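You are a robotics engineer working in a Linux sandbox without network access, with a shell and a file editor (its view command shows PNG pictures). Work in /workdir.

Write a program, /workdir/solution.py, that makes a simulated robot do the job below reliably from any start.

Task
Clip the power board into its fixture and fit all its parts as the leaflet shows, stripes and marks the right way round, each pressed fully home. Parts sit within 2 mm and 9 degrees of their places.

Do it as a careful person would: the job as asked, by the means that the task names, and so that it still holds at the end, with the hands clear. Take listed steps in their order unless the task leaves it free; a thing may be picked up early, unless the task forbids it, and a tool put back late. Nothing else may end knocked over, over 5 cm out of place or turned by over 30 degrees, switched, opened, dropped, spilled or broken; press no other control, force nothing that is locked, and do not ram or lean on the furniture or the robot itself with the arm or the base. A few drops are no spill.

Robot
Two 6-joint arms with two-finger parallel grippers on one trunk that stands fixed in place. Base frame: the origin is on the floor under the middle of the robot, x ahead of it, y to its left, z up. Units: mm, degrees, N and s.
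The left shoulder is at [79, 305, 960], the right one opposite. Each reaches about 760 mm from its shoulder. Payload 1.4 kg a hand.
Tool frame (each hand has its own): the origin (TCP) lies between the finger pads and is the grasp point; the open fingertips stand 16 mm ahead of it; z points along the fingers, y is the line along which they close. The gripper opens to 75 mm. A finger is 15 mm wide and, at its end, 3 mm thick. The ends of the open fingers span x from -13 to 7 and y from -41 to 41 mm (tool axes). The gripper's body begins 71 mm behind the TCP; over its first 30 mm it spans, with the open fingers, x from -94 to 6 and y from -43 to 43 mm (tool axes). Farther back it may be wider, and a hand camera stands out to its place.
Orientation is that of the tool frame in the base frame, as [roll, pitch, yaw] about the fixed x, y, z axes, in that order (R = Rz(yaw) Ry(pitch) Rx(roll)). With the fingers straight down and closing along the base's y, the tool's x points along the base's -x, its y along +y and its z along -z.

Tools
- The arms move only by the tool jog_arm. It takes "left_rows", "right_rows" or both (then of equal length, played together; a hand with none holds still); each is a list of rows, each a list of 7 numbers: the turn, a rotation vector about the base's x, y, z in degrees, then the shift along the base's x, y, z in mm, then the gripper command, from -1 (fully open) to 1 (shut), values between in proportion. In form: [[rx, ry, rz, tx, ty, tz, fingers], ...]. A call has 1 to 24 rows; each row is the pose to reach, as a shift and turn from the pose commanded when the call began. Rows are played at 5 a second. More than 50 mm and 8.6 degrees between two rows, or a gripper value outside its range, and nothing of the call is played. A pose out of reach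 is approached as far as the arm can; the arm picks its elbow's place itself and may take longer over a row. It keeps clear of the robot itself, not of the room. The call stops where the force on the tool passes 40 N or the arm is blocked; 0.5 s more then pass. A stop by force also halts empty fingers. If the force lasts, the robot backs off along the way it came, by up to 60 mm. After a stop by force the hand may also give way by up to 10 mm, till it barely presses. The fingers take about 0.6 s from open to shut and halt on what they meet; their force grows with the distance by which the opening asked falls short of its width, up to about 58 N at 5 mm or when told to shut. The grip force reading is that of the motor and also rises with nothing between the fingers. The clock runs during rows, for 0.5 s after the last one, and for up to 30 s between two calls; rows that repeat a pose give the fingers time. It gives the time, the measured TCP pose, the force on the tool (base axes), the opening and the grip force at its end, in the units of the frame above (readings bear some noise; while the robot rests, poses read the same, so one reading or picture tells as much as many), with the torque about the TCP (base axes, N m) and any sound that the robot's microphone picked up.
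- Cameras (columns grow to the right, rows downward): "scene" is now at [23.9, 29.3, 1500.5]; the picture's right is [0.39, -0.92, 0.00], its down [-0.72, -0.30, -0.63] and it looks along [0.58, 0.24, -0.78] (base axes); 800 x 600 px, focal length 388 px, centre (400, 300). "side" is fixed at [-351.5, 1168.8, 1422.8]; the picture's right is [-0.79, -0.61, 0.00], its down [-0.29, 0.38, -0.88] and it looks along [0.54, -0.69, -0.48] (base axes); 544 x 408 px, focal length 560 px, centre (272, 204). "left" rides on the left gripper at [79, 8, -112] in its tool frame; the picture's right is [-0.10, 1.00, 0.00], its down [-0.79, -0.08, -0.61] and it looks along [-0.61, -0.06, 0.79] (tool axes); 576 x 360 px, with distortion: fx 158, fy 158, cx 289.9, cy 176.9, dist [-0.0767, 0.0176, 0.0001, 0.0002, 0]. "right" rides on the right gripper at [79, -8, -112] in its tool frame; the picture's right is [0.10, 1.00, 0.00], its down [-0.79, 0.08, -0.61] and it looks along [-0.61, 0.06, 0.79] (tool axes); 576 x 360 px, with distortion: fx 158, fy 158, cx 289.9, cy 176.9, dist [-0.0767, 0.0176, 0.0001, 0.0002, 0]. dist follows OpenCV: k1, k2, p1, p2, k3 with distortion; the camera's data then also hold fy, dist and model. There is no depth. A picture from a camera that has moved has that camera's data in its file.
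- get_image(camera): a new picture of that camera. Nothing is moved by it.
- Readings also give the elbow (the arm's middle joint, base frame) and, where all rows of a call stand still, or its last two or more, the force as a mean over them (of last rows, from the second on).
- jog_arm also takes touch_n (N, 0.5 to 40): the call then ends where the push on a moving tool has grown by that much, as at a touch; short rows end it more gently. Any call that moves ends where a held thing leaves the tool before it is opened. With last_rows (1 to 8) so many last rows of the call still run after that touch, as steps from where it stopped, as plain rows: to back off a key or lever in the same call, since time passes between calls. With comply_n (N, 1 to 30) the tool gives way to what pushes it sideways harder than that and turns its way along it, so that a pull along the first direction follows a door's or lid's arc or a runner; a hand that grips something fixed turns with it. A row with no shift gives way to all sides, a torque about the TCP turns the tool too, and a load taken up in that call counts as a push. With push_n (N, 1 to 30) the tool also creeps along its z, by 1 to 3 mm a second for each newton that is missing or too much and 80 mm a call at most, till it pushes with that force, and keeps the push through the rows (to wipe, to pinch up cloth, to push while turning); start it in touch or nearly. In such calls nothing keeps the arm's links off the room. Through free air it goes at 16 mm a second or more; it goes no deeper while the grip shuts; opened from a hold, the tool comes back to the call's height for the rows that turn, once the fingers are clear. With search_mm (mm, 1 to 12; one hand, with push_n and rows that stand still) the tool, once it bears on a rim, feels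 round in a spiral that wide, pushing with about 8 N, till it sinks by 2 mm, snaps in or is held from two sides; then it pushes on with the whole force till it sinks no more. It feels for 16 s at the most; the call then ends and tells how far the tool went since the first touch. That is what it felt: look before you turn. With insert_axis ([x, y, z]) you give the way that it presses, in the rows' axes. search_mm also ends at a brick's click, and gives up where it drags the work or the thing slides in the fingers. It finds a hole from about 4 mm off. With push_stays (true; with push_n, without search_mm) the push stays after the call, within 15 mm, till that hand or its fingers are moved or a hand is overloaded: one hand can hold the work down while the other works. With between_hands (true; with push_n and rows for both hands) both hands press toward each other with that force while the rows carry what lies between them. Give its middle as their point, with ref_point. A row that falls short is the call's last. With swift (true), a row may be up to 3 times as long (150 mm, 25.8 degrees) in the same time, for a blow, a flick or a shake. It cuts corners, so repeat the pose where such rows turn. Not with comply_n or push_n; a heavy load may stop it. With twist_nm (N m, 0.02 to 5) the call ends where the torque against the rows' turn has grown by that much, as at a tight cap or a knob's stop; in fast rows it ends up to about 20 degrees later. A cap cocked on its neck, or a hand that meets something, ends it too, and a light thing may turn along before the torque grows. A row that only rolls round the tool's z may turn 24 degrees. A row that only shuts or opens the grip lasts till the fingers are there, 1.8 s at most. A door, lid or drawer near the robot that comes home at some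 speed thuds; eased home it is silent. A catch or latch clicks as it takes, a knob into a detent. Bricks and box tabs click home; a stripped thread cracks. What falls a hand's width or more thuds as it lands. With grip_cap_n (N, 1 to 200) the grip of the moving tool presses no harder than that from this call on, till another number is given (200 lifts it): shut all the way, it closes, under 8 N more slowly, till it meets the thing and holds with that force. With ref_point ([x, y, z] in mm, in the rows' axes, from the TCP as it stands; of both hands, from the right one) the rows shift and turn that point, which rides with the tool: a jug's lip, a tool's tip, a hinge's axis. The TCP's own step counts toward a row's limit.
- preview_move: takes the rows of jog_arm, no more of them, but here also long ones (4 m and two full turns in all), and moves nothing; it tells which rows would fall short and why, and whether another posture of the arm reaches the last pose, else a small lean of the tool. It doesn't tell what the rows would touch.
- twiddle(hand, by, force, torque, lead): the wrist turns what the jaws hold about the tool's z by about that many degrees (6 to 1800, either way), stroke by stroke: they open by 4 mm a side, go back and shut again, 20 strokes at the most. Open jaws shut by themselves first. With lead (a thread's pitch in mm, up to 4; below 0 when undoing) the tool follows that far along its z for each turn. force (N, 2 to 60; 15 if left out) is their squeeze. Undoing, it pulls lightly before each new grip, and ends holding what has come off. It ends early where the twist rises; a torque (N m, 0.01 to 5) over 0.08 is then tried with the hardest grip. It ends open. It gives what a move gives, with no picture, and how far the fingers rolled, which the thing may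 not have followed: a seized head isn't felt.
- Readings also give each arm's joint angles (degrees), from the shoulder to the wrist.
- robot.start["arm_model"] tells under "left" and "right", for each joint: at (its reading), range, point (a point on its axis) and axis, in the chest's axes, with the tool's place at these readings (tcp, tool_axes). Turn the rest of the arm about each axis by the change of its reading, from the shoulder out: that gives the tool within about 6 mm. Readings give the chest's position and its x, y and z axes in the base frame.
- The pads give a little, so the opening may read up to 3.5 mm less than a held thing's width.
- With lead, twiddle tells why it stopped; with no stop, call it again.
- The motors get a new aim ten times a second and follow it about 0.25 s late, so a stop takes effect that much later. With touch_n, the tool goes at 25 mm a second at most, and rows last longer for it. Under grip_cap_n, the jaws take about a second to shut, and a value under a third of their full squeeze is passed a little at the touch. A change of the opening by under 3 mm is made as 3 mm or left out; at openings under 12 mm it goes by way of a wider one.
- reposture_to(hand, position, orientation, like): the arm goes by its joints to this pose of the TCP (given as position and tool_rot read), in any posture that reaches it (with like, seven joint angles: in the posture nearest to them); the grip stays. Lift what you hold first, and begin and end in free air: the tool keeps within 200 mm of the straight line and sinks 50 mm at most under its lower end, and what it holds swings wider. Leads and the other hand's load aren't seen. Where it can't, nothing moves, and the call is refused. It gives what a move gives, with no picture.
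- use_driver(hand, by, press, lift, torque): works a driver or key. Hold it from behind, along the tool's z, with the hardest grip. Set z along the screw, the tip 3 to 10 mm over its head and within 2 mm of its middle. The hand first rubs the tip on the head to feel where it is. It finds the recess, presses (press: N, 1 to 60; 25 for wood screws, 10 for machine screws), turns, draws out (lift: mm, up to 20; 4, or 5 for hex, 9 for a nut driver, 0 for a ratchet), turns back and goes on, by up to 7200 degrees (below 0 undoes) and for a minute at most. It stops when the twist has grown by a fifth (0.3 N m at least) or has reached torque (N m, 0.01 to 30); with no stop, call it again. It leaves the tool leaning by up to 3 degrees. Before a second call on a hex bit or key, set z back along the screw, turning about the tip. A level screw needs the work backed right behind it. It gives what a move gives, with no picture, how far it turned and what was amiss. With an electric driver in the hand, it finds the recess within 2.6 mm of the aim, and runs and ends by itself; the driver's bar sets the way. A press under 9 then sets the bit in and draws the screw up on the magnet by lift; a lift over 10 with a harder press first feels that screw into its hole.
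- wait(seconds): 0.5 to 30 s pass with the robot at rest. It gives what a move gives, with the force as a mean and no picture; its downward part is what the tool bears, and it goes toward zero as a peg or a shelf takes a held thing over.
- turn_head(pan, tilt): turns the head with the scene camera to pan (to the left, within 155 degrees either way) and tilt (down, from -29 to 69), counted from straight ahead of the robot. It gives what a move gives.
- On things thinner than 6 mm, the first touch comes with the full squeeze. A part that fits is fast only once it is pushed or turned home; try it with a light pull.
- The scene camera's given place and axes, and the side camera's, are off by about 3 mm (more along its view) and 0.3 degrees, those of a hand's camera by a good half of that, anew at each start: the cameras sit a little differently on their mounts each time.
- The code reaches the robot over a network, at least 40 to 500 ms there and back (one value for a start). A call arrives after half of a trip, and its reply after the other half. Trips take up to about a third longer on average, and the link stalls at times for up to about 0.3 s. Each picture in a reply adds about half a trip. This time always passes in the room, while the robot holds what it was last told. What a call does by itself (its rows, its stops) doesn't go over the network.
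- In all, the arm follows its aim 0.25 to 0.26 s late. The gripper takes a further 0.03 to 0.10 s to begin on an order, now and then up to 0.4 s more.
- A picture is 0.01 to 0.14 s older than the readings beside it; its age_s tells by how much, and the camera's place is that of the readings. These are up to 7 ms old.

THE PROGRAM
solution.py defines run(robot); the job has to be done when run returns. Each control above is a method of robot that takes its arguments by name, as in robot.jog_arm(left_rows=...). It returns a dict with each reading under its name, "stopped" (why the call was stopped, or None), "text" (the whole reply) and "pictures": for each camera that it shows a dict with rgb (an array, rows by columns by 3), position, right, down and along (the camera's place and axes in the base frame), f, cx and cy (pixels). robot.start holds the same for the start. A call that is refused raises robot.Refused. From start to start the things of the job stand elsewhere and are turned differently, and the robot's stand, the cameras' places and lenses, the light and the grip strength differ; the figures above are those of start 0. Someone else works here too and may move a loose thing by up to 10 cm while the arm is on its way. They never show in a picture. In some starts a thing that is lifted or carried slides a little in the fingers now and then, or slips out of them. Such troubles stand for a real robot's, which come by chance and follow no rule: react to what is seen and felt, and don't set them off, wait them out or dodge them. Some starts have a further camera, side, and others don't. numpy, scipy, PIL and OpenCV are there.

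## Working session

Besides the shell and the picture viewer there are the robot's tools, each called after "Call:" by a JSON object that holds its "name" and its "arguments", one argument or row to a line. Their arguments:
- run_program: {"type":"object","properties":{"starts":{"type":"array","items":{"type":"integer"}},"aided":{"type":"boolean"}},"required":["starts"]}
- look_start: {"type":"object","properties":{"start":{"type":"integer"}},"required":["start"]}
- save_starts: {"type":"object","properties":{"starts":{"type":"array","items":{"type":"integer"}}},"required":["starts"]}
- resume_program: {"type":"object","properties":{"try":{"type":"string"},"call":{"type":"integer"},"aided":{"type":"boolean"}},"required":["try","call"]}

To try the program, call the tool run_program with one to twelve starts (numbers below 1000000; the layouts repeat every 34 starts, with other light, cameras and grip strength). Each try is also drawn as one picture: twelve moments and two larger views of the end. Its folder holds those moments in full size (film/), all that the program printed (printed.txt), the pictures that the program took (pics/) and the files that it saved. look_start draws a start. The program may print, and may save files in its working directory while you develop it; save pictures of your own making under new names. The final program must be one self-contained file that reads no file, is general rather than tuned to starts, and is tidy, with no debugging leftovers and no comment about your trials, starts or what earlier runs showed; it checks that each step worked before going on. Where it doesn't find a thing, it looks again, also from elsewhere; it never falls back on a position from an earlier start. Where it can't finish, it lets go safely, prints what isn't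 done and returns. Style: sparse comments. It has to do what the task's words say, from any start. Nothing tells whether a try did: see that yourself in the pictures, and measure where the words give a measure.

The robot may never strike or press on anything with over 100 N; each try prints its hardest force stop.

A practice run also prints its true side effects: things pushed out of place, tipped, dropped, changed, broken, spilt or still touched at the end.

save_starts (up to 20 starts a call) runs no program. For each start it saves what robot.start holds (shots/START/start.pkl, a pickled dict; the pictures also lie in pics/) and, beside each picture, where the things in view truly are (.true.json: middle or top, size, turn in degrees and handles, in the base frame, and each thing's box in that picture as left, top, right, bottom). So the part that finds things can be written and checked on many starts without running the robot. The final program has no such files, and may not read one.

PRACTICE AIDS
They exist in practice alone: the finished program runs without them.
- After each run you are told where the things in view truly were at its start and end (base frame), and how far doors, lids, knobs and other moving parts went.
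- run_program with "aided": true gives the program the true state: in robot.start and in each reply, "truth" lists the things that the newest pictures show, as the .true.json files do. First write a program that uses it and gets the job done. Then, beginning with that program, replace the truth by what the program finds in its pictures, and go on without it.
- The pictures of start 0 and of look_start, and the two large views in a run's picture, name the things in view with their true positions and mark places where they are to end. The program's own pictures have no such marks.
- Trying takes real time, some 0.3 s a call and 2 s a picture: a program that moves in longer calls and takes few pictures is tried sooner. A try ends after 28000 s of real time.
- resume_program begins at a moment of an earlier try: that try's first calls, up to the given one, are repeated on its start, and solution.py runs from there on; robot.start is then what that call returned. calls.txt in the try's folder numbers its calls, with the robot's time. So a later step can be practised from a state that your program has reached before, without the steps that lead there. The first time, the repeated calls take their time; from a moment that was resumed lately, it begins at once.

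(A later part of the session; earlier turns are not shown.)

```bash
cd /workdir && cat src/g_find.py src/h_plan.py
```

```text
# ---------------------------------------------------------------- finding the things

class Map:
    """The table as a picture shows it, redrawn from straight above."""

    STEP = 2.0
    LEVEL = TABLE + 9
    LENS = Lens({"f": 5000 / STEP, "cx": 420, "cy": 210, "rgb": np.zeros((420, 840))})
    CAMERA = pose(np.array([[0, -1, 0], [-1, 0, 0], [0, 0, -1]]), (500, 0, LEVEL + 5000))
    POINTS = apply(CAMERA, 5000 * LENS.rays((0, 0, 840, 420)))

    def __init__(self, picture):
        self.source, self.uv = picture, picture.project(self.POINTS).astype(np.float32)
        self.whole = (0, 0, picture.lens.width, picture.lens.height)
        self.free = ~grow(np.isfinite(nearest(picture, self.whole)), 2)
        self.shown = (self.warp(self.free) > 0.99) & (norm(self.POINTS - picture.camera[:3, 3], axis=2) < 1.9 * (picture.camera[2, 3] - TABLE))
        rgb = self.warp(picture.rgb)
        hues = shades(blur(rgb, 1.5))[..., :2]
        bluish = self.shown & (hues[..., 1] < -10)
        self.colour = np.median(rgb[bluish], 0) if bluish.any() else np.zeros(3, np.float32)
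        self.plain = self.shown & (norm(hues - shades(self.colour)[:2], axis=2) < 0.55 * norm(shades(self.colour)[:2]))
        self.picture = Picture(self.LENS, np.where(self.shown[..., None], rgb, self.colour), self.CAMERA)

    def warp(self, img):
        return cv2.remap(img.astype(np.float32), self.uv, None, cv2.INTER_LINEAR)

    @classmethod
    def at(cls, img, places):
        u, v = np.clip(cls.LENS.project(apply(inv(cls.CAMERA), places)).round().astype(int), 0, (839, 419)).T
        return img[v, u]

    def table(self):
        """The table's top, with all that is on it."""
        _, labels, stats, _ = cv2.connectedComponentsWithStats(cv2.erode(self.plain.astype(np.uint8), np.ones((5, 5))))
        largest = 1 + np.argmax(stats[1:, cv2.CC_STAT_AREA])
        hull = cv2.convexHull(cv2.findNonZero((labels == largest).astype(np.uint8)))
        return cv2.fillConvexPoly(np.zeros(labels.shape, np.uint8), hull, 1) > 0

    def greenest(self):
        red, yellow, _ = np.moveaxis(shades(self.picture.rgb), -1, 0)
        u, v = cv2.minMaxLoc(blur(((red < -25) & (yellow > -5)).astype(np.float32), 25))[3]
        return self.POINTS[v, u]

    def locate(self, model, level, yaws, tilt=0.1, keep=2, middle=CAMERA[:3, 3], reach=800):
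        """Where a flat thing lies."""
        middle = middle * (1, 1, 0) + level * UP
        poses = [pose(rz(rad(yaw)), middle) for yaw in yaws]
        found = Search(self.picture, middle, norm(model.box.half), reach).best(model, poses, keep, -1e8)
        fits = [fit(self.source, model, T, spread((8, 8, tilt), (tilt, tilt, 6)), (2.5, 2.5, 1.5, 0.8, 0)) for _, T in found]
        return max(fits, key=lambda e: e.gain, default=Estimate(poses[0], None))

    def oddness(self, things):
        """How much each spot differs from the bare table and the big things on it."""
        seen = self.source.rgb.astype(np.float32)
        drawn, cover = np.zeros_like(seen), np.zeros(seen.shape[:2], bool)
        for model, T in things:
            c = fit(self.source, model, T, spread(2, 0.4), (1, 0, 0)).last
            if c:
                drawn[c.cut][c.region], cover[c.cut][c.region] = c.drawn[c.region], True
        table = np.where((cover | ~self.free)[..., None], fill_in(seen, self.free & ~cover, 8), seen).astype(np.uint8)
        size = 2 * int(40 * self.source.lens.f / (self.source.camera[2, 3] - TABLE)) + 1
        expected, seen = blur(np.where(cover[..., None], drawn, cv2.medianBlur(table, size)).astype(np.float32), 0.6), blur(seen, 0.6)
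        shadow = np.clip(seen.sum(2) / (expected.sum(2) + 1), 0.5, 1)[..., None]
        expected, seen, around = shades(expected * shadow), shades(seen), np.ones((3, 3))
        more, less = np.maximum(seen - cv2.dilate(expected, around), 0), np.maximum(cv2.erode(expected, around) - seen, 0)
        return self.warp(norm(more + less, axis=2)) * self.shown

    def blobs(self, oddness, least):
        """The places where something seems to lie, the plainest first."""
        within = np.hypot(self.POINTS[..., 0] - 60, np.abs(self.POINTS[..., 1]) - 300) < 770
        strength, places = blur(np.minimum(oddness, 30) * within, 2.5), []
        while strength.max() > least and len(places) < 25:
            spot = cv2.minMaxLoc(strength)[3]
            weight = cv2.circle(np.zeros_like(strength), spot, 11, 1, -1) * strength ** 2
            places.append(np.tensordot(weight, self.POINTS, 2) / weight.sum())
            cv2.circle(strength, spot, 15, 0, -1)
        return places


class Scout(Bench):
    def nearer(self, place):
        return self.arms["left" if place[1] > 0 else "right"]

    def spare(self):
        return [part for part in self.parts if not part.slot and not part.holder]

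    def bodies(self):
        """What hides the table from a camera: the robot, and the parts that are held or fitted."""
        arms = [(Model([Solid("black", *[near(c, 55) for c in P]) for P in limbs(arm.hand, arm.q)[:-2]]), np.eye(4)) for arm in self.arms.values()]
        return [(PLINTH, np.eye(4))] + arms + self.hands() + self.loose(self.board, *self.spare())

    def find_fixture(self, view):
        found = view.locate(OPEN_FIXTURE, TABLE + 11.1, range(-130, -45, 8))
        if found.match < 0.4:
            raise Trouble("the fixture is not to be seen")
        level = pose(rz(heading(found.T)), (*found.T[:2, 3], TABLE + 11.1))
        self.fixture = Thing(self.belief, "fixture", Kind(OPEN_FIXTURE), level, spread(0.01, 0.001))
        self.clips = dict.fromkeys(PIVOTS, 0)

    def find_board(self, view):
        for reach in (60, 800):
            found = view.locate(BOARD.model, TABLE + 18, range(0, 360, 6), 6, 4, view.greenest(), reach)
            if found.match > 0.5 and found.presence > 0.3 and found.gain > 0:
                break
        else:
            raise Trouble("the board is not to be seen")
        self.board = Thing(self.belief, "board", BOARD, found.T, spread(6, 4))
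        self.board.rivals = [(pose(rz(math.pi)), 0.0)]

    def find_leaflet(self, picture):
        F, found = self.fixture.T, []
        for x in (-120, 0, 120):
            poses = [pose(F[:3, :3] @ rz(rad(turn)), apply(F, (x, 240, TABLE - F[2, 3]))) for turn in range(-30, 31, 6)]
            found += Search(picture, apply(poses[5], LEAFLET.middle), 280, 100).best(LEAFLET, poses, 1)
        fits = [fit(picture, LEAFLET, T, spread((12, 12, 0.1), (0.5, 0.1, 4)), (4, 2.5, 1.5, 0.8)) for _, T in found]
        self.furnished(fits)
        return [(LEAFLET, e.T) for e in sorted(fits, key=lambda e: -e.gain)[:1] if e.match > 0.2 and e.presence > 0.3]

    def furnished(self, finds):
        pass

    def survey(self, pan=0, least=13):
        """Goes over the whole table with the head's camera; gives the places where unknown things lie."""
        for arm in self.arms.values():
            self.park(arm)
        self.rig.take(self.rig.robot.turn_head(pan=pan, tilt=56))
        return self.chart(self.rig.picture("scene"), least)

    def chart(self, picture, least):
        picture.others = self.bodies()
        view = Map(picture)
        self.top = view.table()
        if not self.fixture:
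            self.find_fixture(view)
        if not self.board:
            self.find_board(view)
        self.hiders = self.find_leaflet(picture)
        picture.others = picture.others + self.hiders
        self.furniture, ahead = [], deg(heading(self.fixture.T))
        for model, span in zip(PLATES + (REST,) * self.mounted, (45, 90, 90)):
            rest = Map(replace(picture, others=picture.others + self.flats()))
            found = rest.locate(model, TABLE, ahead + np.arange(-span, span, 9))
            self.furnished([found])
            if found.match > 0.4:
                self.furniture.append((model, found.T))
        if not self.mounted:
            self.hiders.append((Model([Solid("white", 140, 105, (-40, -3))]), self.board.T))
        picture.others = self.bodies() + self.hiders
        view = Map(picture)
        oddness = view.oddness(self.flats()) * self.top
        self.plain = cv2.distanceTransform((self.top & view.plain & (oddness < 9)).astype(np.uint8), cv2.DIST_L2, 3) * Map.STEP
        self.charted(view, oddness)
        for part in self.spare():
            cover = view.warp(np.isfinite(nearest(replace(picture, others=[(part.model, part.T)]), view.whole))) > 0.5
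            if (cover & view.shown).sum() > 0.7 * cover.sum() and np.mean(oddness[cover & view.shown] > 8) < 0.2:
                self.parts.remove(part)
        return view.blobs(oddness * view.warp(~grow(np.isfinite(nearest(replace(picture, others=self.loose(self.board)), view.whole)), 2)), least)

    def charted(self, *a):
        pass

    def flats(self):
        return self.furniture + [(FIXTURE, self.fixture.T), (BOARD.model, self.board.T)] + self.clip_poses()

    def bare(self, spots):
        return Map.at(self.plain, spots) > 27

    def ground(self, place, radius):
        """The lowest and the highest level that a thing at some place may lie on."""
        ring = np.array([(r * math.cos(a), r * math.sin(a)) for r in (0, radius / 2, radius) for a in rad(range(0, 360, 45))])
        levels = np.arange(TABLE, TABLE + 25, 0.5)
        P = np.dstack([np.broadcast_to((place[:2] + ring)[:, None], (len(ring), len(levels), 2)), np.tile(levels, (len(ring), 1))])
        inside = np.any([model.distance(apply(inv(T), P)) < 0.25 for model, T in self.flats() if model is not CLIP], 0)
        tops = np.where(inside, levels, TABLE).max(1)
        return tops.min(), tops.max()

    def guesses(self, picture, place, name, reach):
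        """The poses in which a kind of part would explain a picture best, with the doubt that goes with each."""
        kind = KINDS[name]
        size, found = norm(kind.model.box.half), []
        low, high = self.ground(place, size)
        level, uneven = (low + high) / 2, min(high - low, 10)
        search = Search(picture, np.r_[place[:2], level + size / 2], size, reach)
        for k, (gain, T) in enumerate(search.best(kind.model, lying(kind.rests, place, level), 8)):
            gain, T = search.climb(kind.model, gain, T, range(0 if uneven > 2 and k < 4 else 2, 3))
            cov = spread((5, 5, 3 + uneven / 2), (5 + uneven / 2, 5 + uneven / 2, 8), pose(T[:3, :3].T, kind.model.middle))
            cov += spread(0, 30 * (np.arange(3) == kind.axis))
            estimate = fit(picture, kind.model, T, cov, (1.2, 0.7, 0, 0))
            found.append(((estimate.gain + gain) * (1 - 0.2 * kind.oddity(estimate.T)), estimate, T, cov))
        return sorted(found, key=lambda guess: -guess[0])

    def missing(self):
        return [name for name in KINDS if sum(part.name == name for part in self.parts) < sum(slot.kind == name for slot in SLOTS)]

    def classify(self, picture, place):
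        """The kind of part that a picture shows at a place, with the guesses at its pose."""
        level = np.mean(self.ground(place, 15))
        search = Search(picture, np.r_[place[:2], level + 12], 30, 20)

        def likeness(name):
            kind = KINDS[name]
            return max((gain for gain, _ in search.best(kind.model, lying(kind.rests[:6:2], place, level, 30), 1)), default=0)

        likely = {name: likeness(name) for name in KINDS}
        names = [name for name in sorted(likely, key=likely.get)[-3:] if likely[name] > 0.4 * max(likely.values())]
        found = {name: guesses for name in names if (guesses := self.guesses(picture, place, name, 20))}
        self.identified(place, found, likely)
        return max(found.items(), key=lambda item: item[1][0][0], default=(None, []))

    def identify(self, view, place):
        """Takes stock of the part that a view shows at a place, if there is one."""
        picture = view.picture()
        name, guesses = self.classify(picture, place)
        if name in self.missing() and not self.belongs(picture, guesses[0][1]):
            part = Thing(self.belief, name, KINDS[name], pose(None, place), np.eye(6))
            if self.recognise(view, part, guesses):
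                self.parts.append(part)

    def belongs(self, picture, found):
        """Whether what looks like a part is as well explained by one of the big things."""
        whole = np.zeros(picture.rgb.shape[:2])
        for model, T in self.flats():
            if found.last and model.distance(apply(inv(T), found.T[:3, 3])) < 30:
                c = fit(picture, model, T, spread(3, 4 if model is CLIP else 0.6), (2, 1, 0, 0)).last
                if c:
                    whole[c.cut] = np.maximum(whole[c.cut], c.gains)
        return not found.last or np.minimum(whole[found.last.cut], found.last.gains).clip(0).sum() > 0.6 * found.last.gains.clip(0).sum()

    def recognise(self, view, part, guesses):
        """Takes the best guess for a part's pose, if it is good, and keeps the others in mind."""
        if not guesses or guesses[0][1].match < 0.4 or guesses[0][1].presence < 0.45:
            return False
        (_, best, T, cov), kind = guesses[0], part.kind
        part.put(T, cov)
        view.accept(part, view.measure(part, best.T))
        part.rivals = []
        part.suspect(kind.flips + [inv(best.T) @ other.T for _, other, _, _ in guesses[1:]], 0)
        view.weigh(part)
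        return True

    def identified(self, *a):
        pass

    def in_fixture(self, place):
        return (np.abs(apply(inv(self.fixture.T), place)[:2]) < (140, 100)).all()

    def inspect(self, places):
        """Takes a close look at the places that no known part accounts for; till the board is in, only in the fixture."""
        self.unknown = [(LUMP.model, pose(None, (*place[:2], TABLE))) for place in places]
        while self.missing():
            efforts = [self.effort(T[:3, 3]) + 30 * k if self.mounted or self.in_fixture(T[:3, 3]) else np.inf for k, (_, T) in enumerate(self.unknown)]
            if not np.isfinite(efforts).any():
                return
            model, T = self.unknown.pop(int(np.argmin(efforts)))
            place, arm = apply(T, model.middle), self.nearer(T[:3, 3])
            if any(part.model.distance(apply(inv(part.world), place)) < 9 for part in self.parts):
                continue
            lump = Thing(Belief(), "lump", LUMP, T, np.eye(6))
            self.make_way(arm, place)
            if self.face(arm, lump, shun=[(model, T)]):
                self.identify(View(self, arm), place)
        self.unknown = []

    def effort(self, place):
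        return norm(self.nearer(place).tip - place)

    def take_stock(self):
        self.inspect(self.survey())


# ---------------------------------------------------------------- choosing grasps

HANDING = 1.0
TURNS = Rotation.random(1500, random_state=0).as_matrix()


def back(T, distance):
    return T @ pose(None, (0, 0, -distance))


class Planner(Scout):
    def other(self, arm):
        return self.arms[OTHER[arm.hand]]

    def reach(self, arm, part, G, places, spare, leeway=0):
        """What it costs to have each grasp on a part at the best of some places, and which place that is."""
        cost, where = np.full(len(G), np.inf), np.zeros(len(G), int)
        down = np.einsum("pk,gkc->pgc", places[:, 2, :3], G.T[:, :3, 1:3])
        p, g = np.nonzero((np.abs(down[..., 0]) < 0.45) & (down[..., 1] < -0.3))
        p, g = np.array([p, g])[:, draw(G.cost[g], 20000)]
        W = places[p] @ G.T[g]
        free = np.minimum(slack(arm.hand, arm.joints(W)), slack(arm.hand, arm.joints(shifted(W, 25 * UP))) + 2) - leeway
        own = np.where(free > 1, 2.5 / np.maximum(free, 1), np.inf) + 3 * down[p, g, 0] ** 2
        for width in np.unique(G.width):
            balls = bulk(arm.hand, width + spare, leeway)
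            which = np.flatnonzero(G.width[g] == width)
            own[which] += 0.3 * tight(height(W[which], balls), 0.3)
            order = which[draw(own[which] + G.cost[g[which]], len(which))]
            own[order[800:]], which = np.inf, order[:800][np.isfinite(own[order[:800]])]
            own[which] += tight(clearance(W[which], balls, self.obstacles(part), 8.0), 0.7)
        order = np.argsort(-own)
        cost[g[order]], where[g[order]] = own[order], p[order]
        return cost, where

    def fitting(self, arm, part, goal, G, leeway=0):
        return self.reach(arm, part, G, goal @ part.kind.alike, 6, leeway)

    def onward(self, arm, part, goal, G, depth):
        """The grasps that lead to a goal with no more than so many hand-overs, with the cost of the rest."""
        direct = G.plus(self.fitting(arm, part, goal, G, 4)[0])
        if not depth or not len(G):
            return direct
        takers = self.onward(self.arms[OTHER[arm.hand]], part, goal, grasps(part.kind), depth - 1).sample(110)
        some = G.sample(110)
        handed = some.plus(HANDING + (together(arm.hand, some, takers) + takers.cost).min(1, initial=np.inf))
        return Grasps.join([direct, handed]).plus(0)

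    def picks(self, arm, part):
        G = grasps(part.kind)
        return G.plus(self.reach(arm, part, G, part.T[None], 13)[0])

    def rough_picks(self, arm, part):
        """Grasps that need not be square to a part: the fingers turn it as they shut."""
        sets = []
        for turn in (-28, -14, 0, 14, 28):
            twisted = turned(part.T, rz(rad(turn)), part.middle)
            for G in (grasps(part.kind), grasps(part.kind, True)):
                G = G.plus(self.reach(arm, part, G, twisted[None], 13 + abs(turn) // 3)[0] + abs(turn) / 20)[:40]
                sets.append(Grasps(inv(part.T) @ twisted @ G.T, G.width, G.cost))
        return Grasps.join(sets).plus(0)

    def first_grasp(self, part, goal):
        """The cost, the hand and the grasp with which a part is best taken up on its way to a goal."""
        picks, best = {arm: self.picks(arm, part) for arm in self.arms.values()}, (np.inf, None, None)
        for depth, enough in enumerate((2.0, 3.5, 0) if part is not self.board else (0,)):
            for arm, G in picks.items():
                G = self.onward(arm, part, goal, G, depth)
                if len(G) and G.cost[0] < best[0]:
                    best = G.cost[0], arm, G[:1]
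            if best[0] < enough:
                break
        return best

    def best_place(self, part, goal, places):
        """From which of some places a part is best taken to its goal, and at what cost."""
        best = np.inf, places[0]
        for depth, enough in enumerate((2.5, 0) if part is not self.board else (0,)):
            for arm in self.arms.values():
                G = self.onward(arm, part, goal, grasps(part.kind), depth).sample(400)
                cost, where = self.reach(arm, part, G, places, 13, 3)
                if (cost + G.cost).min(initial=np.inf) < best[0]:
                    best = (cost + G.cost).min(), places[where[np.argmin(cost + G.cost)]]
            if best[0] < enough:
                break
        return best

    def takings(self, part, goal):
        """The grasps with which the other hand may take a part over."""
        giver, taker, G = part.holder, self.other(part.holder), grasps(part.kind)
        direct = self.onward(taker, part, goal, G, 0).sample(1500)
        direct = direct.plus(HANDING + together(giver.hand, part.grasp, direct)[0])
        if direct.cost.min(initial=np.inf) < 4:
            return direct.sample(12)
        some = G.sample(2000)
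        some = self.onward(taker, part, goal, some.plus(HANDING + together(giver.hand, part.grasp, some)[0]), 1)
        return Grasps.join([direct, some]).sample(12)

    def showings(self, part):
        """Poses of the other hand, in a held part's frame, from which it sees what the holder's own camera can't."""
        arm, helper, n = part.holder, self.other(part.holder), 1500
        R, middle = TURNS[CHANCE.permutation(len(TURNS))[:n]], part.model.middle
        sight = (R @ ry(rad(CHANCE.uniform(-28, -8, n))) @ rx(rad(CHANCE.uniform(-20, 20, n))))[:, :, 2]
        far = CHANCE.uniform(95, 150, n)
        cameras = middle - far[:, None] * sight
        T, holder = pose(R, cameras) @ inv(helper.seat), [(gripper(arm.hand, part.width), inv(part.T))]
        own = unit(middle - apply(inv(part.T), arm.seat[:3, 3]))
        cost = far / 80 + 3 * hidden(part.model, np.eye(4), cameras, holder) + 3 * (sight @ own) ** 2 - np.abs(sight @ part.T[1, :3])
        cost += sum(1.5 * np.maximum(sight @ unit(middle - eye), 0) ** 4 for eye in part.eyes[-3:])
        cost += np.maximum(sight[:, 2] + 0.55, 0) * (2.5 if part.doubtful or part.kind.axis == 2 else 0.8)
        cost += np.where(clearance(T, bulk(helper.hand, round(helper.gap)), holder + [(part.model, np.eye(4))]) > 22, 0, np.inf)
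        return Grasps(T, np.full(n, round(helper.gap)), np.zeros(n)).plus(cost)[:60]

    def meetings(self, part, options, distance):
        """Poses of the holder, each with an option that the other hand can get to from some distance back; the best first."""
        giver, taker = part.holder, self.other(part.holder)
        spots = np.array(list(itertools.product((300, 370, 440), (-110, 0, 110), (TABLE + 90, TABLE + 140))))
        places = pose(TURNS, spots[:, None]).reshape(-1, 4, 4) @ pose(None, -part.model.middle)
        places = places[slack(giver.hand, giver.joints(places @ inv(part.T))) > 10]
        places, options = places[CHANCE.integers(len(places), size=40000)], options[CHANCE.integers(len(options), size=40000)]
        A, B = places @ inv(part.T), places @ options.T
        qa, qb = giver.joints(A), taker.joints(B)
        free = np.minimum(slack(giver.hand, qa), slack(taker.hand, qb))
        over = np.abs(apply(inv(self.fixture.T), places[:, :3, 3])[:, :2]) < (130, 95)
        cost = options.cost + 12 / np.maximum(free, 1e-3) + 0.7 * (A[:, 2, 2] + (B @ taker.seat)[:, 2, 2]) + places[:, 2, 3] / 250
        cost += 0.3 * over.all(1) + 0.15 * np.abs(qa - giver.q).max(1)
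        best = np.argsort(cost)[:min(300, (free > 8).sum())]
        A, B, options = A[best], B[best], options[best]
        ok = apart(giver.hand, qa[best], qb[best]) > 20
        for arm, T, gap in ((giver, A, part.width), (taker, B, min(options.width.max(initial=0) + 16, 75))):
            for poses in (T, back(T, distance)):
                balls = bulk(arm.hand, gap)
                ok &= (slack(arm.hand, arm.joints(poses)) > 5) & (height(poses, balls) > 28)
                ok &= clearance(poses, balls, self.obstacles(part)) > 26
        return [(A[k], options[[k]]) for k in np.flatnonzero(ok)[:10]]
```

```bash
cd /workdir && cat src/i_work.py src/j_job.py
```

```text
# ---------------------------------------------------------------- handling

def raised(T, height):
    """A tool pose lifted without taking a finger toward what lies between them."""
    return shifted(T, height * unit(UP - T[2, 1] * T[:3, 1]))


def squared(kind, T):
    """How a part comes to sit in the tool frame when the fingers shut on it, and its width there."""
    across = T[1, :3]
    axis = int(np.argmax(np.abs(across)))
    if kind.axis is None or axis == kind.axis:
        normal = np.sign(across[axis]) * np.eye(3)[axis]
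    else:
        normal, axis = unit(across * (np.arange(3) != kind.axis)), 1
    face = next(face for face in (*kind.pinches, *kind.makeshift, kind.ends) if face.across == axis)
    T = turned(T, rotation(np.cross(T[:3, :3] @ normal, (0, 1, 0))), apply(T, face.centre))
    return shifted(T, (0, -apply(T, face.centre)[1], 0)), round(2 * face.half[axis])


class Worker(Planner):
    def look(self, arm, *things, least=0.4):
        view = View(self, arm)
        return all([view.observe(thing, least) for thing in things])

    def examine(self, view, part):
        """Finds a part that may have shifted, and which way round it is."""
        scale = 0.4 if part is self.board else 1
        if not part.holder:
            self.belief.blur(part, part.doubt((1.5, 1.5, 0.1), (0.3, 0.3, 3 * scale)))
        for least in (0.5, 0.6):
            if part.rivals:
                view.weigh(part)
            if view.observe(part, least):
                return True
            self.belief.blur(part, part.doubt((3, 0.3, 3), (1, 9 * scale, 1)) if part.holder else part.doubt((6, 6, 0.5), (2, 2, 10 * scale)))
        return False

    def check(self, part):
        """Looks at a loose part from new sides till it is clear how it lies."""
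        arm, misses = self.nearer(part.middle), 0
        self.make_way(arm, part.middle)
        for _ in range(3):
            if not self.face(arm, part):
                return
            view, before = View(self, arm), part.T
            if self.examine(view, part):
                if not part.doubtful and angle(before, part.T) < 12:
                    return
            elif part is self.board or not self.recognise(view, part, self.guesses(view.picture(part), part.middle, part.name, 30)):
                misses += 1
                if misses > 1:
                    self.forget(part)

    def meet(self, part, options, distance):
        """Brings a held part and the other hand together; gives the option that this came to."""
        giver, taker = part.holder, self.other(part.holder)
        for A, option in self.meetings(part, options, distance) if len(options) else []:
            goal = giver.joints(A)
            if self.route(giver, goal) is None or apart(giver.hand, goal, taker.q) < 25:
                self.park(taker)
            now, giver.q = giver.q, goal
            clear = self.route(taker, taker.joints(back(part.world @ option.T[0], distance))) is not None
            giver.q = now
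            if clear:
                self.travel(giver, goal)
                self.travel(taker, back(part.world @ option.T[0], distance), min(option.width[0] + 15, 75) if distance else None)
                return option

    def gauge(self, part):
        """Shows a held part to the other hand's camera, to learn how it sits in the fingers."""
        arm, helper = part.holder, self.other(part.holder)
        self.belief.blur(part, part.doubt((1.5, 0.1, 1.5), (0.3, 4, 0.3)) + spread(0, 5 * (np.arange(3) == part.kind.axis)))
        part.suspect(part.kind.flips, -50)
        for k in range(4):
            if not self.meet(part, self.showings(part), 0):
                self.park(helper)
                continue
            views, before = [View(self, helper), View(self, arm)], part.T
            for view in views:
                view.take_bearings()
            seen = all([self.examine(view, part) for view in views])
            part.gauged = views[1].outline(part)
            if seen and angle(before, part.T) < 8 and norm(before[:3, 3] - part.T[:3, 3]) < 4 and (k > 1 or not part.doubtful):
                return
        if part.gauged is None:
            part.gauged = View(self, arm).outline(part)

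    def unmoved(self, part, view):
        """Whether a part still sits in the fingers as it was gauged."""
        if self.slid(norm(view.outline(part) - part.gauged, axis=1).mean()) > 1.8:
            part.gauged = None
        return part.gauged is not None

    def slid(self, x):
        return x

    def seize(self, arm, part):
        arm.grip(0)
        T, width = squared(part.kind, inv(arm.tool) @ part.world)
        if not width - 4.5 - PIN * (abs(T[1, 2]) > 0.9) < arm.gap < width + 3:
            arm.grip(min(width + 14, 75))
            return False
        giver, opening = part.holder, part.width + 12
        part.put(T, spread((1.2, 0.3, 1.2), (0.7, 3, 0.7), pose(T[:3, :3].T, apply(inv(T), TIP))), arm)
        part.width, arm.clamped = width, arm.gap
        if giver:
            giver.grip(opening)
        return True

    def release(self, part, spare=12, rise=40):
        arm = part.holder
        part.put(part.world, spread(1, 20 / norm(part.model.box.half) + 0.5, pose(None, part.model.middle)))
        arm.grip(part.width + spare)
        arm.glide(raised(arm.tool, 12), raised(arm.tool, rise), step=10)

    def pick(self, arm, part, grasp):
        G, twist = grasp.T[0], 1 - np.abs(grasp.T[0, :3, 1]).max() if part.kind.axis is None else 0
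        self.make_way(arm, part.middle)
        self.travel(arm, raised(part.T @ G, 30), min(grasp.width[0] + 15 + 80 * twist, 75))
        before = part.T
        seen = self.examine(View(self, arm), part)
        if not seen or norm(apply(before, part.model.middle) - part.middle) > 12 or angle(before, part.T) > 20:
            self.check(part)
            return False
        arm.settle(raised(part.T @ G, 10), 2, 10)
        self.look(arm, part)
        arm.settle(part.T @ G, 1.2, 5)
        held = self.seize(arm, part)
        arm.glide(raised(arm.tool, 10), shifted(arm.tool, 35 * UP), step=10)
        if not held:
            self.forget(part)
        return True

    def forget(self, part):
        if part is not self.board:
            self.parts.remove(part)
        raise Trouble(f"the {part.name} is not where it was")

    def put_down(self, part, place):
        arm = part.holder
        self.make_way(arm, place[:3, 3])
        self.travel(arm, shifted(place, 25 * UP) @ inv(part.T))
        arm.glide(*[shifted(place, z * UP) @ inv(part.T) for z in (6, 3, 0, -2, -3.5)], step=8)
        self.release(part)
        part.put(place, part.doubt((5, 5, 1), (4, 4, 8)))
        part.unsettle()
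        self.examine(View(self, arm), part)
        self.check(part)

    def hand_over(self, part, options):
        """Passes a part to the other hand; tells whether there is a way to."""
        giver, taker = part.holder, self.other(part.holder)
        grasp = self.meet(part, options, 55)
        if not grasp:
            return False
        view = View(self, giver)
        view.take_bearings()
        if not self.unmoved(part, view):
            return True
        for distance in (25, 8, 0):
            view = View(self, taker)
            view.take_bearings()
            if not view.observe(part, 0.4) and distance > 20:
                part.gauged = None
                return True
            taker.settle(back(part.world @ grasp.T[0], distance), 1 + distance / 15, 5 + distance / 4)
        free = giver if self.seize(taker, part) else taker
        free.glide(back(free.tool, 15), back(free.tool, 55), step=10)
        if free is taker:
            raise Trouble(f"the {taker.hand} hand got no hold of the {part.name}")
        return True

    def feel_in(self, part, base, seat, proud, look, sway):
        """Dabs a part at its seat on a base, in a widening spiral, till it sinks from standing proud of it."""
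        arm, bias = part.holder, np.zeros(2)

        def at(x, y, z, turn=0.0):
            return base.T @ seat @ pose(rz(rad(turn)), (x, y, z)) @ inv(part.T)

        def offset():
            return (inv(base.T @ seat) @ part.world)[:3, 3]

        for k in range(24):
            n = k % 8 + 3 * (k // 8) * (k % 8 > 1)
            if k % 8 == 0:
                arm.glide(at(*offset()[:2], proud + 5), at(0, 0, proud + 5), step=8)
                look()
            spot = 0.5 * max(n - 1, 0) ** 0.5 * np.array([math.cos(2.4 * k), math.sin(2.4 * k)]) - bias
            turn = sway * (k % 3 - 1) * min(k // 3, 3) / 2
            arm.glide(at(*offset()[:2], proud + 3.5), *[at(*spot, proud + z, turn) for z in (4, 2.5, 1, -0.5, -2, -3)])
            landed = offset()
            bias += (landed[:2] - spot - bias) / (min(k, 4) + 1.5)
            self.dabbed(part, k, spot, landed, turn)
            if landed[2] < proud - 1.2:
                arm.glide(*[at(*landed[:2], z, turn) for z in (0, -1.5, -2.5)])
                self.dabbed(part, k, spot, offset(), turn)
                if offset()[2] < min(proud - 2, 2):
                    return True
        arm.glide(at(*offset()[:2], proud + 5), at(0, 0, 40), step=10)
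        return False

    def dabbed(self, *a):
        pass

    def press(self, arm, point):
        """Bears down firmly, short of the force at which the robot would back off."""
        for push in (16, 26, 31, 34, 36):
            if not arm.bear(push, point) or norm(arm.force) > 35:
                break
        self.pressed(arm, push)
        arm.bear(0, point)
        self.pressed(arm, 0)

    def pressed(self, *a):
        pass

    def clip_in(self, part, seat):
        """Lays the fuse on its clips and presses it through them."""
        arm = part.holder
        for x in (0, 1.5, -1.5):
            self.look(arm, self.board)
            way = [self.board.T @ shifted(seat, (x, 0, z)) @ inv(part.T) for z in range(16, -3, -2)]
            arm.settle(way[0], 0.8)
            for T in way[1:]:
                arm.glide(T)
                self.pressed(arm, -1)
            self.press(arm, part.middle)
            if (part.middle - apply(self.board.T, seat[:3, 3]))[2] < 2.5:
                return True
            arm.glide(way[0], way[0], step=5)
        return False

    def insert(self, part, slot):
        """Fits the part that a hand holds; tells whether it got to try."""
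        arm = part.holder
        seat = slot.seat @ part.kind.alike[self.fitting(arm, part, self.board.T @ slot.seat, part.grasp)[1][0]]
        goal = self.board.T @ seat
        self.make_way(arm, goal[:3, 3])
        high = next(h for h in (14, 24, 34, 44, 54) if h > 50 or self.room(arm, (shifted(goal, h * UP) @ inv(part.T))[None], True)[0] > 8)
        self.travel(arm, shifted(goal, high * UP) @ inv(part.T))
        view = View(self, arm)
        view.observe(self.board)
        if not self.unmoved(part, view):
            return False
        arm.settle(shifted(self.board.T @ seat, high * UP) @ inv(part.T), 1.5)
        if part.name == "fuse":
            home = self.clip_in(part, seat)
        elif home := self.feel_in(part, self.board, seat, PIN, lambda: self.look(arm, self.board), 8 if part.kind.axis == 2 else 2):
            self.press(arm, part.middle)
        if not home:
            part.gauged = None
            raise Trouble(f"the {part.name} doesn't go in")
        self.release(part, 6)
        if not (self.sits(part, seat, arm) or self.face(arm, part) and self.sits(part, seat, arm)):
            part.put(part.T, part.doubt(3, 6))
            raise Trouble(f"the {part.name} doesn't sit right")
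        part.slot = slot
        return True

    def sits(self, part, seat, arm):
        """Whether a camera sees a part down in its seat."""
        view = View(self, arm)
        part.put(self.board.T @ seat, part.doubt((0.5, 0.5, 3), 0.7))
        view.observe(self.board)
        return view.observe(part) and abs((inv(self.board.T @ seat) @ part.T)[2, 3]) < 2.2


# ---------------------------------------------------------------- the job

class Job(Worker):
    def resting_places(self, part, rests):
        """Poses in which a part can be left for the time being, and what each costs."""
        if part is self.board:
            places = self.fixture.T @ pose(rz(rad([s * a for s in (-1, 1) for a in range(60, 121, 15)])), (0, 0, 5.8))
            return places, np.zeros(len(places))
        spots = apply(self.fixture.T, [(x, y, 0) for x in range(-340, 341, 20) for y in range(-185, 150, 20)]) * (1, 1, 0) + TABLE * UP
        room = clearance(pose(None, spots), np.array([(0, 0, 4, 0.0)]), self.obstacles(part), 70.0)
        cost = np.where((room > 30) & self.bare(spots), 25 / np.maximum(room, 1) + norm((spots - (390, 0, 0))[:, :2], axis=1) / 250, np.inf)
        spots, cost = (a[draw(cost, min(25, np.isfinite(cost).sum()))] for a in (spots, cost))
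        turns = pose(rz(rad(np.arange(0, 360, 20)))) @ np.array(rests)[:, None]
        places = pose(None, spots)[:, None] @ turns.reshape(-1, 4, 4)
        return places.reshape(-1, 4, 4), np.repeat(cost, places.shape[1])

    def set_aside(self, part, goal):
        """Moves a part to where it can be taken up well for its goal."""
        if not part.holder:
            arm, G = min(((arm, self.rough_picks(arm, part)) for arm in self.arms.values()), key=lambda o: o[1].cost.min(initial=np.inf))
            if not len(G):
                raise Trouble(f"no hand can get at the {part.name}")
            if not self.pick(arm, part, G[:1]):
                return
            self.examine(View(self, arm), part)
        arm, (places, cost) = part.holder, self.resting_places(part, part.kind.steady)
        ways = Grasps(places @ inv(part.T), np.full(len(places), part.width), cost)
        ways = ways.plus(self.reach(arm, part, ways, np.eye(4)[None], 12, 3)[0]).sample(200)
        if not len(ways):
            raise Trouble(f"there is nowhere to put the {part.name} down")
        self.put_down(part, self.best_place(part, goal, ways.T @ part.T)[1])

    def fetch(self, part, goal):
        """Takes a part up by a grasp that leads on to its goal; moves it first where that pays."""
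        for limit in (2.2, 3.5, 6, 12):
            cost, arm, grasp = self.first_grasp(part, goal)
            self.planned(part, cost, arm, grasp)
            rest = max(part.kind.steady, key=lambda T: T[2, :3] @ part.T[2, :3])
            if cost > limit and self.best_place(part, goal, self.resting_places(part, [rest])[0])[0] + 1 < cost or cost > limit + 3:
                self.set_aside(part, goal)
            elif self.pick(arm, part, grasp):
                return
        raise Trouble(f"there is no good grasp on the {part.name}")

    def planned(self, *a):
        pass

    def get_bearings(self):
        places = self.survey()
        for arm in self.arms.values():
            self.make_way(arm, self.fixture.T[:3, 3])
            self.calibrate(arm)
        self.inspect(places)

    def clear_fixture(self):
        for part in list(self.parts):
            if self.in_fixture(part.middle) or part.holder:
                if not part.holder:
                    self.check(part)
                self.set_aside(part, self.fixture.T @ SEAT @ next(s for s in SLOTS if s.kind == part.name).seat)

    def lay_board(self):
        board, fixture = self.board, self.fixture
        if not board.holder:
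            self.check(board)
            self.fetch(board, fixture.T @ SEAT)
        arm = board.holder
        self.examine(View(self, arm), board)
        if not np.isfinite(self.fitting(arm, board, fixture.T @ SEAT, board.grasp)[0][0]):
            self.set_aside(board, fixture.T @ SEAT)
            raise Trouble("the board has to be gripped anew")
        self.make_way(arm, fixture.T[:3, 3])
        self.travel(arm, shifted(fixture.T, 28 * UP) @ inv(board.T))

        def look():
            view = View(self, arm)
            view.observe(fixture)
            self.belief.blur(board, board.doubt(1, 1))
            self.examine(view, board)

        look()
        arm.settle(shifted(fixture.T, 22 * UP) @ inv(board.T), 1.5)
        if not self.feel_in(board, fixture, SEAT, 3.5, look, 0.3):
            raise Trouble("the board doesn't go into its fixture")
        arm.bear(6, board.middle)
        arm.bear(0, board.middle)
        self.release(board)
        look()
        off = inv(fixture.T @ SEAT) @ board.T
        if norm(off[:2, 3]) > 2 or apply(off, [(x, y, 0) for x in (-100, 100) for y in (-65, 65)])[:, 2].max() > 1.8:
            raise Trouble("the board doesn't lie flat in its fixture")
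        self.mounted = True

    def stroke(self, pivot):
        """The hand and the poses with which a clip is turned on from where it stands."""
        turns, best = np.r_[np.arange(min(self.clips[pivot], 80), 88, 6), 93], (np.inf, None, None)
        W = self.fixture.T @ np.array([wing(pivot, turn) for turn in turns])
        for arm, lean, flip in itertools.product(self.arms.values(), range(0, 51, 5), (1, -1)):
            z = aim(deg(math.atan2(W[0, 1, 3] - 300 * SIDE[arm.hand], W[0, 0, 3] - 60)), lean)[:, 2]
            y = flip * unit(np.cross(z, W[:, :3, 0]))
            x = np.cross(y, z)
            T = pose(np.stack([x, y, 0 * x + z], -1), apply(W, (3, 0, 8.5)) - 16 * z - 0.75 * x)
            n = int(np.argmin(np.r_[np.minimum(slack(arm.hand, arm.joints(T)), slack(arm.hand, arm.joints(shifted(T, 25 * UP)))) > 3, False]))
            cost = lean / 12 + 2.5 * (n < len(T)) * (1 - n / 2 / len(T))
            if n >= min(len(T), 4) and cost < best[0]:
                best = cost, arm, T[:n]
        if best[1] is None:
            raise Trouble("a clip is out of reach")
        return best[1:]

    def read_clip(self, arm, pivot):
        view = View(self, arm)
        view.observe(self.board)
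        picture = view.picture()
        found = max((fit(picture, CLIP, self.fixture.T @ wing(pivot, turn), spread(1, (0.3, 0.3, 6)), (0.8, 0, 0)) for turn in range(0, 91, 15)),
                    key=lambda e: e.gain)
        self.note(view, self.board, found)
        self.clips[pivot] = 45 + np.sign(pivot[0] * pivot[1]) * deg(heading(inv(self.fixture.T @ wing(pivot, 45)) @ found.T))

    def shut_clip(self, pivot):
        for _ in range(4):
            arm, poses = self.stroke(pivot)
            self.make_way(arm, poses[0, :3, 3])
            self.travel(arm, shifted(poses[0], 20 * UP), 17)
            self.look(arm, self.board)
            arm.settle(poses[0], 1.2, 6)
            arm.grip(0)
            arm.glide(*poses[1:], poses[-1], step=24)
            arm.grip(17)
            arm.glide(shifted(arm.tool, 25 * UP), step=10)
            self.read_clip(arm, pivot)
            if self.clips[pivot] > 85:
                return
        raise Trouble("a clip doesn't shut")

    def fit_part(self, slot):
        part = next((part for part in self.parts if part.holder), None)
        if part is None:
            part = self.find(slot.kind)
            self.check(part)
            self.fetch(part, self.board.T @ slot.seat)
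        for _ in range(6):
            if part.gauged is None:
                self.gauge(part)
            goal = self.board.T @ slot.seat
            direct = self.fitting(part.holder, part, goal, part.grasp)[0][0]
            options = self.takings(part, goal) if direct > 2.5 else part.grasp[:0]
            self.planned(part, direct, options.cost.min(initial=np.inf), None)
            if self.hand_over(part, options[options.cost < min(direct, 7)]):
                continue
            if not np.isfinite(direct):
                break
            if self.insert(part, slot):
                return
        self.set_aside(part, goal)
        raise Trouble(f"the {part.name} has to be gripped anew")

    def find(self, name):
        for _ in range(3):
            loose = [part for part in self.parts if part.name == name and not part.slot]
            if loose:
                return min(loose, key=lambda part: norm(part.middle - self.fixture.T[:3, 3]))
            self.take_stock()
        raise Trouble(f"no {name} is to be seen")

    def recover(self):
        """Takes the hands up into free air, and forgets what they have lost."""
        for arm in self.arms.values():
            load = self.held(arm)
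            if load and arm.gap < arm.clamped - 4:
                load.put(load.world, spread(30, 20))
                if load is not self.board:
                    self.parts.remove(load)
                arm.grip(30)
            if self.room(arm, arm.tool[None])[0] < 15:
                arm.glide(raised(arm.tool, 40), step=10)

    def attempt(self, step, *args):
        for left in range(5, -1, -1):
            try:
                return step(*args)
            except Trouble as trouble:
                self.troubled(trouble)
                if not left:
                    raise
                self.recover()

    def troubled(self, trouble):
        pass

    def steps(self):
        yield "find the things", self.get_bearings
        yield "empty the fixture", self.clear_fixture
        yield "lay the board in", self.lay_board
        for pivot in PIVOTS:
            yield "shut a clip", partial(self.shut_clip, pivot)
        yield "look round", self.take_stock
        for slot in SLOTS:
            yield f"fit the {slot.kind}", partial(self.fit_part, slot)


def run(robot):
    job = Job(robot)
    for name, step in job.steps():
        job.attempt(step)
```

```bash
cd /workdir && cat exp.py sm.py lg.py mont.py; cat solution.py
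```

```text
import sys; sys.path.insert(0,'/workdir')
from lib import *
import resource,pickle,time,os,json,traceback
from dev import fixture_from,things
np.set_printoptions(precision=1,suppress=True,linewidth=200)
NAME={'signal header':'header','cartridge fuse':'fuse','ring choke':'choke','board relay':'relay','finned regulator':'regulator'}
def tw(T): return untwist(T)*[1,1,1,57.3,57.3,57.3]
def show(c,size=200,gam=.7):
    ims=[c.seen,np.where(c.free[...,None],c.drawn,0)]
    k=size/max(c.seen.shape[:2]); ims=[(255*(i.clip(0,255)/255)**gam).astype(np.uint8) for i in ims]
    return np.hstack([cv2.resize(i[::-1,::-1,::-1],None,fx=k,fy=k,interpolation=cv2.INTER_CUBIC) for i in ims])
class Counted:
    "counts the calls, and keeps what stopped them"
    def __init__(s,r,n=0): s.true=[];s.r=r;s.n=n;s.start=r.start;s.Refused=r.Refused;s.log=print
    def __getattr__(s,k):
        def f(**kw):
            s.n+=1;r=getattr(s.r,k)(**kw)
            extra=[l[:150] for l in r['text'].split('\n') if l.startswith('stopped') or 'out of reach' in l or 'sound' in l or 'heard' in l]
            if extra: s.log('  !!',extra)
            if k=='get_image' and 'truth' in r: s.true=things(r['truth'])
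            return r
        return f
def kindof(n): return Kind(OPEN_FIXTURE) if n=='fixture' else BOARD if n=='board' else KINDS[n]
class Dev(Job):
    n=0;cheat=True
    def log(s,*a):
        with open('log.txt','a') as f: print(f"{s.rig.reply['t']:.0f}",*[round(float(x),2) if isinstance(x,(float,np.floating)) else x for x in a],file=f)
    def keep(s,view,thing,**kw):
        s.n+=1;p=view.picture(thing)
        if not hasattr(view,'file'): view.file=f'shot{s.n:03d}.png';cv2.imwrite(view.file,p.rgb[...,::-1])
        lab=lambda t:(t.name,t.world)
        pickle.dump(dict(name=thing and thing.name,hand=view.arm.hand,file=view.file,f=p.lens.f,centre=p.lens.centre,dist=p.lens.dist,soft=p.lens.softness,camera=p.camera,T=thing and thing.world,
            tools=[(a.hand,a.gap,a.tool) for a in s.arms.values()],held=getattr(thing,'holder',None) and thing.holder.hand,others=[lab(t) for t in s.parts if t is not thing],**kw),open(f'fit{s.n:03d}.pkl','wb'))
    def offtruth(s,thing,view=None):
        if not hasattr(s,'piv'): s.piv={t['name']:t for n in (startno()%34,) for c in ('scene','side','left','right') if os.path.exists(f:=f'/workdir/shots/{n}/pics/000_{c}.true.json') for t in json.load(open(f))['things'] if 'pivot' in t} if startno()<34 else {}
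        true=getattr(view,'true',s.rig.robot.true);s.piv.update({t['name']:t for t in true if 'pivot' in t})
        mine=[t for t in true if NAME.get(t['name'],t['name'])==thing.name]
        if len({n.split()[1] for n in s.piv})<2 or not mine: return ''
        T=shifted(fixture_from(s.piv.values())[0],-.9*UP)@inv(s.fixture.T)@thing.world;c=apply(T,thing.model.box.centre);t=min(mine,key=lambda t:norm(c-t['centre']))
        d=c-t['centre'];return f"|T {d[0]:.0f} {d[1]:.0f} {d[2]:.0f} y{(deg(heading(T))-t['yaw']+180)%360-180:.0f} t{deg(math.acos(T[2,2].clip(-1,1)))-t['tilt']:.0f}"
    def note(s,view,thing,found):
        s.keep(view,thing,match=found.match,off=s.offtruth(thing,view))
        s.log('  see',s.n,view.arm.hand[0],thing.name[:9],round(found.match,2),int(found.gain),round(found.presence,2),*([tw(inv(view.before)@thing.world).round().astype(int)] if thing.name not in('board','fixture') and getattr(view,'whose',0) is thing else []),s.offtruth(thing,view))
        if found.last: cv2.imwrite(f'fit{s.n:03d}.jpg',show(found.last))
    def weighed(s,part,ways,fits):
        o=sorted(range(len(fits)),key=lambda k:-ways[k][1]-fits[k].gain)
        s.log('  weigh',len(ways),[(k,int(ways[k][1]),int(fits[k].gain)) for k in o[:4]])
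    def identified(s,place,found,likely):
        s.keep(View.last,None,place=place,true=View.last.true,k=0);s.log('ident',s.n,place[:2],*[f"{n[:8]} {f[0][0]:.0f} m{f[0][1].match:.2f} p{f[0][1].presence:.2f} |" for n,f in found.items()])
        for n,f in sorted(found.items(),key=lambda e:e[1][0][0]):
            if f[0][1].last: cv2.imwrite(f'fit{s.n:03d}.jpg',show(f[0][1].last))
    def furnished(s,f): s.log(' furn',[(int(e.gain),round(float(e.match),2)) for e in f])
    def charted(s,view,odd):
        s.n+=1;p=view.source;cv2.imwrite(f'scene{s.n:03d}.png',p.rgb[...,::-1]);pickle.dump((dict(f=p.lens.f,cx=p.lens.centre[0]+.5,cy=p.lens.centre[1]+.5),p.camera,{h:a.q for h,a in s.arms.items()}),open(f'scene{s.n:03d}.pkl','wb'))
        cv2.imwrite(f'odd{s.n:03d}.jpg',np.vstack([view.picture.rgb[...,::-1].astype(np.uint8),cv2.cvtColor(np.clip(odd*8,0,255).astype(np.uint8),cv2.COLOR_GRAY2BGR)]))
    def dabbed(s,part,k,spot,landed,turn): s.log('  dab',k,spot,landed,turn)
    def pressed(s,arm,push): s.log('  press',push,arm.force,*[tw(inv(s.board.T)@p.world)[:3] for p in s.parts if p.holder])
    def planned(s,part,a,b,G): s.log('plan',part.name,a,getattr(b,'hand',b),G and (G.width[0],tw(G.T[0])))
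    def troubled(s,t): s.log('TROUBLE',t)
    def truth(s,cam='scene'): return things(s.rig.robot.get_image(camera=cam)['truth'])
    def mark(s,what):
        s.log('==',what,'call',s.rig.robot.n,'cpu',int(time.process_time()),'MB',resource.getrusage(0).ru_maxrss//1024);dump(s,f'state{s.rig.robot.n}.pkl')
    def seize(s,arm,part):
        w=part.world;r=super().seize(arm,part);s.log('  seize',arm.hand,r,arm.gap,part.width,tw(inv(w)@part.world));return r
    def gauge(s,p): w=p.T;super().gauge(p);s.log('  gauged',tw(inv(p.T)),'moved',tw(inv(w)@p.T))
    def sits(s,part,seat,arm):
        r=super().sits(part,seat,arm);s.log('  sits',r,tw(inv(s.board.T@seat)@part.T)[:3]);return r
    def slid(s,x): s.log('  shift',x);return x
    def belongs(s,*a): r=super().belongs(*a);r and s.log('  belongs');return r
    def read_clip(s,arm,p): super().read_clip(arm,p);s.log('  clip',p,arm.hand,s.clips[p])
_obs=View.observe
def observe(s,thing,least=.5): s.before=thing.world;s.whose=thing;return _obs(s,thing,least)
View.observe=observe
def allthings(b): return [t for t in b.belief.spans if isinstance(t,Thing)]
def dump(b,name):
    r,lenses,rep,fu=b.rig.robot,b.rig.lenses,b.rig.reply,(b.furniture,b.hiders)
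    for t in allthings(b): t.kind=t.model=None
    b.rig.robot=b.rig.reply=None;b.furniture,b.hiders=[[(m.solids,T) for m,T in x] for x in fu];b.calls=r.n
    b.rig.lenses={k:(dict(f=l.f,cx=l.centre[0]+.5,cy=l.centre[1]+.5,dist=l.dist),l.height,l.width,l.softness) for k,l in lenses.items()}
    c=b.__class__;b.__class__=Dev;pickle.dump(b,open(name,'wb'));b.__class__=c;b.rig.robot,b.rig.lenses,b.rig.reply,(b.furniture,b.hiders)=r,lenses,rep,fu;rekind(b)
def rekind(b):
    for t in allthings(b):
        t.kind=kindof(t.name);t.model=t.kind.model
        if t.slot: t.slot=SLOTS[SLOTS.index(t.slot)]
def load(robot,name,cls=None):
    b=pickle.load(open('/workdir/runs/'+name+'.pkl','rb'));b.__class__=cls or b.__class__;b.rig.robot=Counted(robot,b.calls);b.rig.robot.log=b.log;b.rig.reply=robot.start;b.n=0
    for k,(d,h,w,soft) in b.rig.lenses.items(): b.rig.lenses[k]=Lens(dict(d,rgb=np.zeros((h,w,3))));b.rig.lenses[k].softness=soft
    b.furniture,b.hiders=[[(Model(s),T) for s,T in x] for x in (b.furniture,b.hiders)];rekind(b);return b
def txt(b): return [l for l in b.rig.reply['text'].split('\n') if (l.split(':')[0] not in b.rig.reply or l.startswith('stopped')) and 'joints allow' not in l and 'stops so far' not in l]+[b.rig.reply['stopped']]
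_init=View.__init__
def init(s,*a): _init(s,*a);View.last=s;s.true=s.bench.rig.robot.true
View.__init__=init
def begin(robot,cls=Dev):
    r=Counted(robot);b=cls(r);r.log=b.log;return b
def startno(): return int(os.getcwd().split('start')[-1].split('_')[0])

def go(robot,state=None,upto=99,cls=Dev,skip=()):
    b=load(robot,state,cls) if state else begin(robot,cls)
    first=getattr(b,'stage',0);bad=0
    for k,(name,step) in enumerate(list(b.steps())[:upto]):
        if k>=first and k not in skip:
            b.stage=k;b.mark(f'{k} {name}')
            try: b.attempt(step)
            except Exception as e:
                b.log('FAILED',e if isinstance(e,Trouble) else traceback.format_exc()[-900:]);print('failed',name);bad+=1
                if k<3 or bad>2 or any(p.holder for p in b.parts): return b
                b.recover()
    b.stage=k+1;b.mark('end')
    return b
import sys,glob,re
for run in sorted(glob.glob(f'runs/{sys.argv[1]}*')):
    print('#',run[5:],end='')
    txt=open(run+'/log.txt').read()
    for l in txt.split('\n'):
        if m:=re.match(r'(\d+) == (\w+) ?(.*?) call (\d+)',l): print(f' {m[2]}@{m[1]}',end='');last=l
        elif m:=re.match(r'\d+ TROUBLE (?:the )?(.*)',l): print(f' <{m[1]}>',end='')
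        elif 'FAILED' in l: print(' FAILED',end='')
        elif '!!' in l: print(' !'+('arm' if 'other arm' in l else 'body' if 'body' in l else 'joint' if 'joint' in l else l.split('!!')[1][3:60]),end='')
    print(' |',last.split('call')[1]);
    for m in re.finditer(r'(File "[^\n]*\n[^\n]*\n(?:[ ~^]*\n)?\w*(Error|Refused)[^\n]*)',txt): print(m[1])
import sys,glob,re
run=sorted(glob.glob(f'runs/{sys.argv[1]}*'))[0] if not glob.glob(f'runs/{sys.argv[1]}') else f'runs/{sys.argv[1]}';a,b=map(float,sys.argv[2:4]);drop=sys.argv[4] if len(sys.argv)>4 else 'board 0|fixture 0|furn'
dabs=[]
for l in open(run+'/log.txt'):
    m=re.match(r'(\d+) ',l)
    if m: t=int(m[1])
    if not a<=t<=b or re.search(drop,l): continue
    l=re.sub(r'\s+',' ',l).replace('[ ','[').replace('np.int64','').replace('array','').replace('. ',' ').replace('.]',']').replace('-0 ','0 ').replace(', ',',').replace(' 0.',' .').replace('-0.','-.')
    if ' dab ' in l: dabs.append(l);continue
    if dabs: print(dabs[-1],'z:',' '.join(d.split(']')[1].split()[-1] for d in dabs[:-1]));dabs=[]
    print(l[:170])
import sys,cv2,numpy as np
def mont(files,out,cols=3,scale=1.0):
    ims=[cv2.imread(f) if isinstance(f,str) else f for f in files]
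    ims=[cv2.resize(i,None,fx=scale,fy=scale,interpolation=cv2.INTER_AREA if scale<1 else cv2.INTER_CUBIC) for i in ims]
    h=max(i.shape[0] for i in ims);w=max(i.shape[1] for i in ims)
    rows=(len(ims)+cols-1)//cols
    M=np.zeros((rows*h,cols*w,3),np.uint8)
    for k,i in enumerate(ims):
        M[k//cols*h:k//cols*h+i.shape[0],k%cols*w:k%cols*w+i.shape[1]]=i
    cv2.imwrite(out,M)
if __name__=='__main__':
    mont(sys.argv[4:],sys.argv[1],int(sys.argv[2]),float(sys.argv[3]))
import sys; sys.path.insert(0,'/workdir')
from exp import *
class D(Dev):
    def in_fixture(s,p): return True
    def missing(s): return list(KINDS)
    def identify(s,view,place):
        s.keep(view,None,place=place,true=view.true,k=0);s.log('ident',s.n,place[:2])
        lump=Thing(Belief(),'lump',LUMP,pose(None,(*place[:2],TABLE)),np.eye(6));lump.eyes=[apply(inv(lump.T),view.arm.eye)]
        if s.face(view.arm,lump,shun=[(lump.model,lump.T)]):
            v=View(s,view.arm);s.keep(v,None,place=place,true=v.true,k=1)
def run(robot): go(robot,upto=1,cls=D)
```

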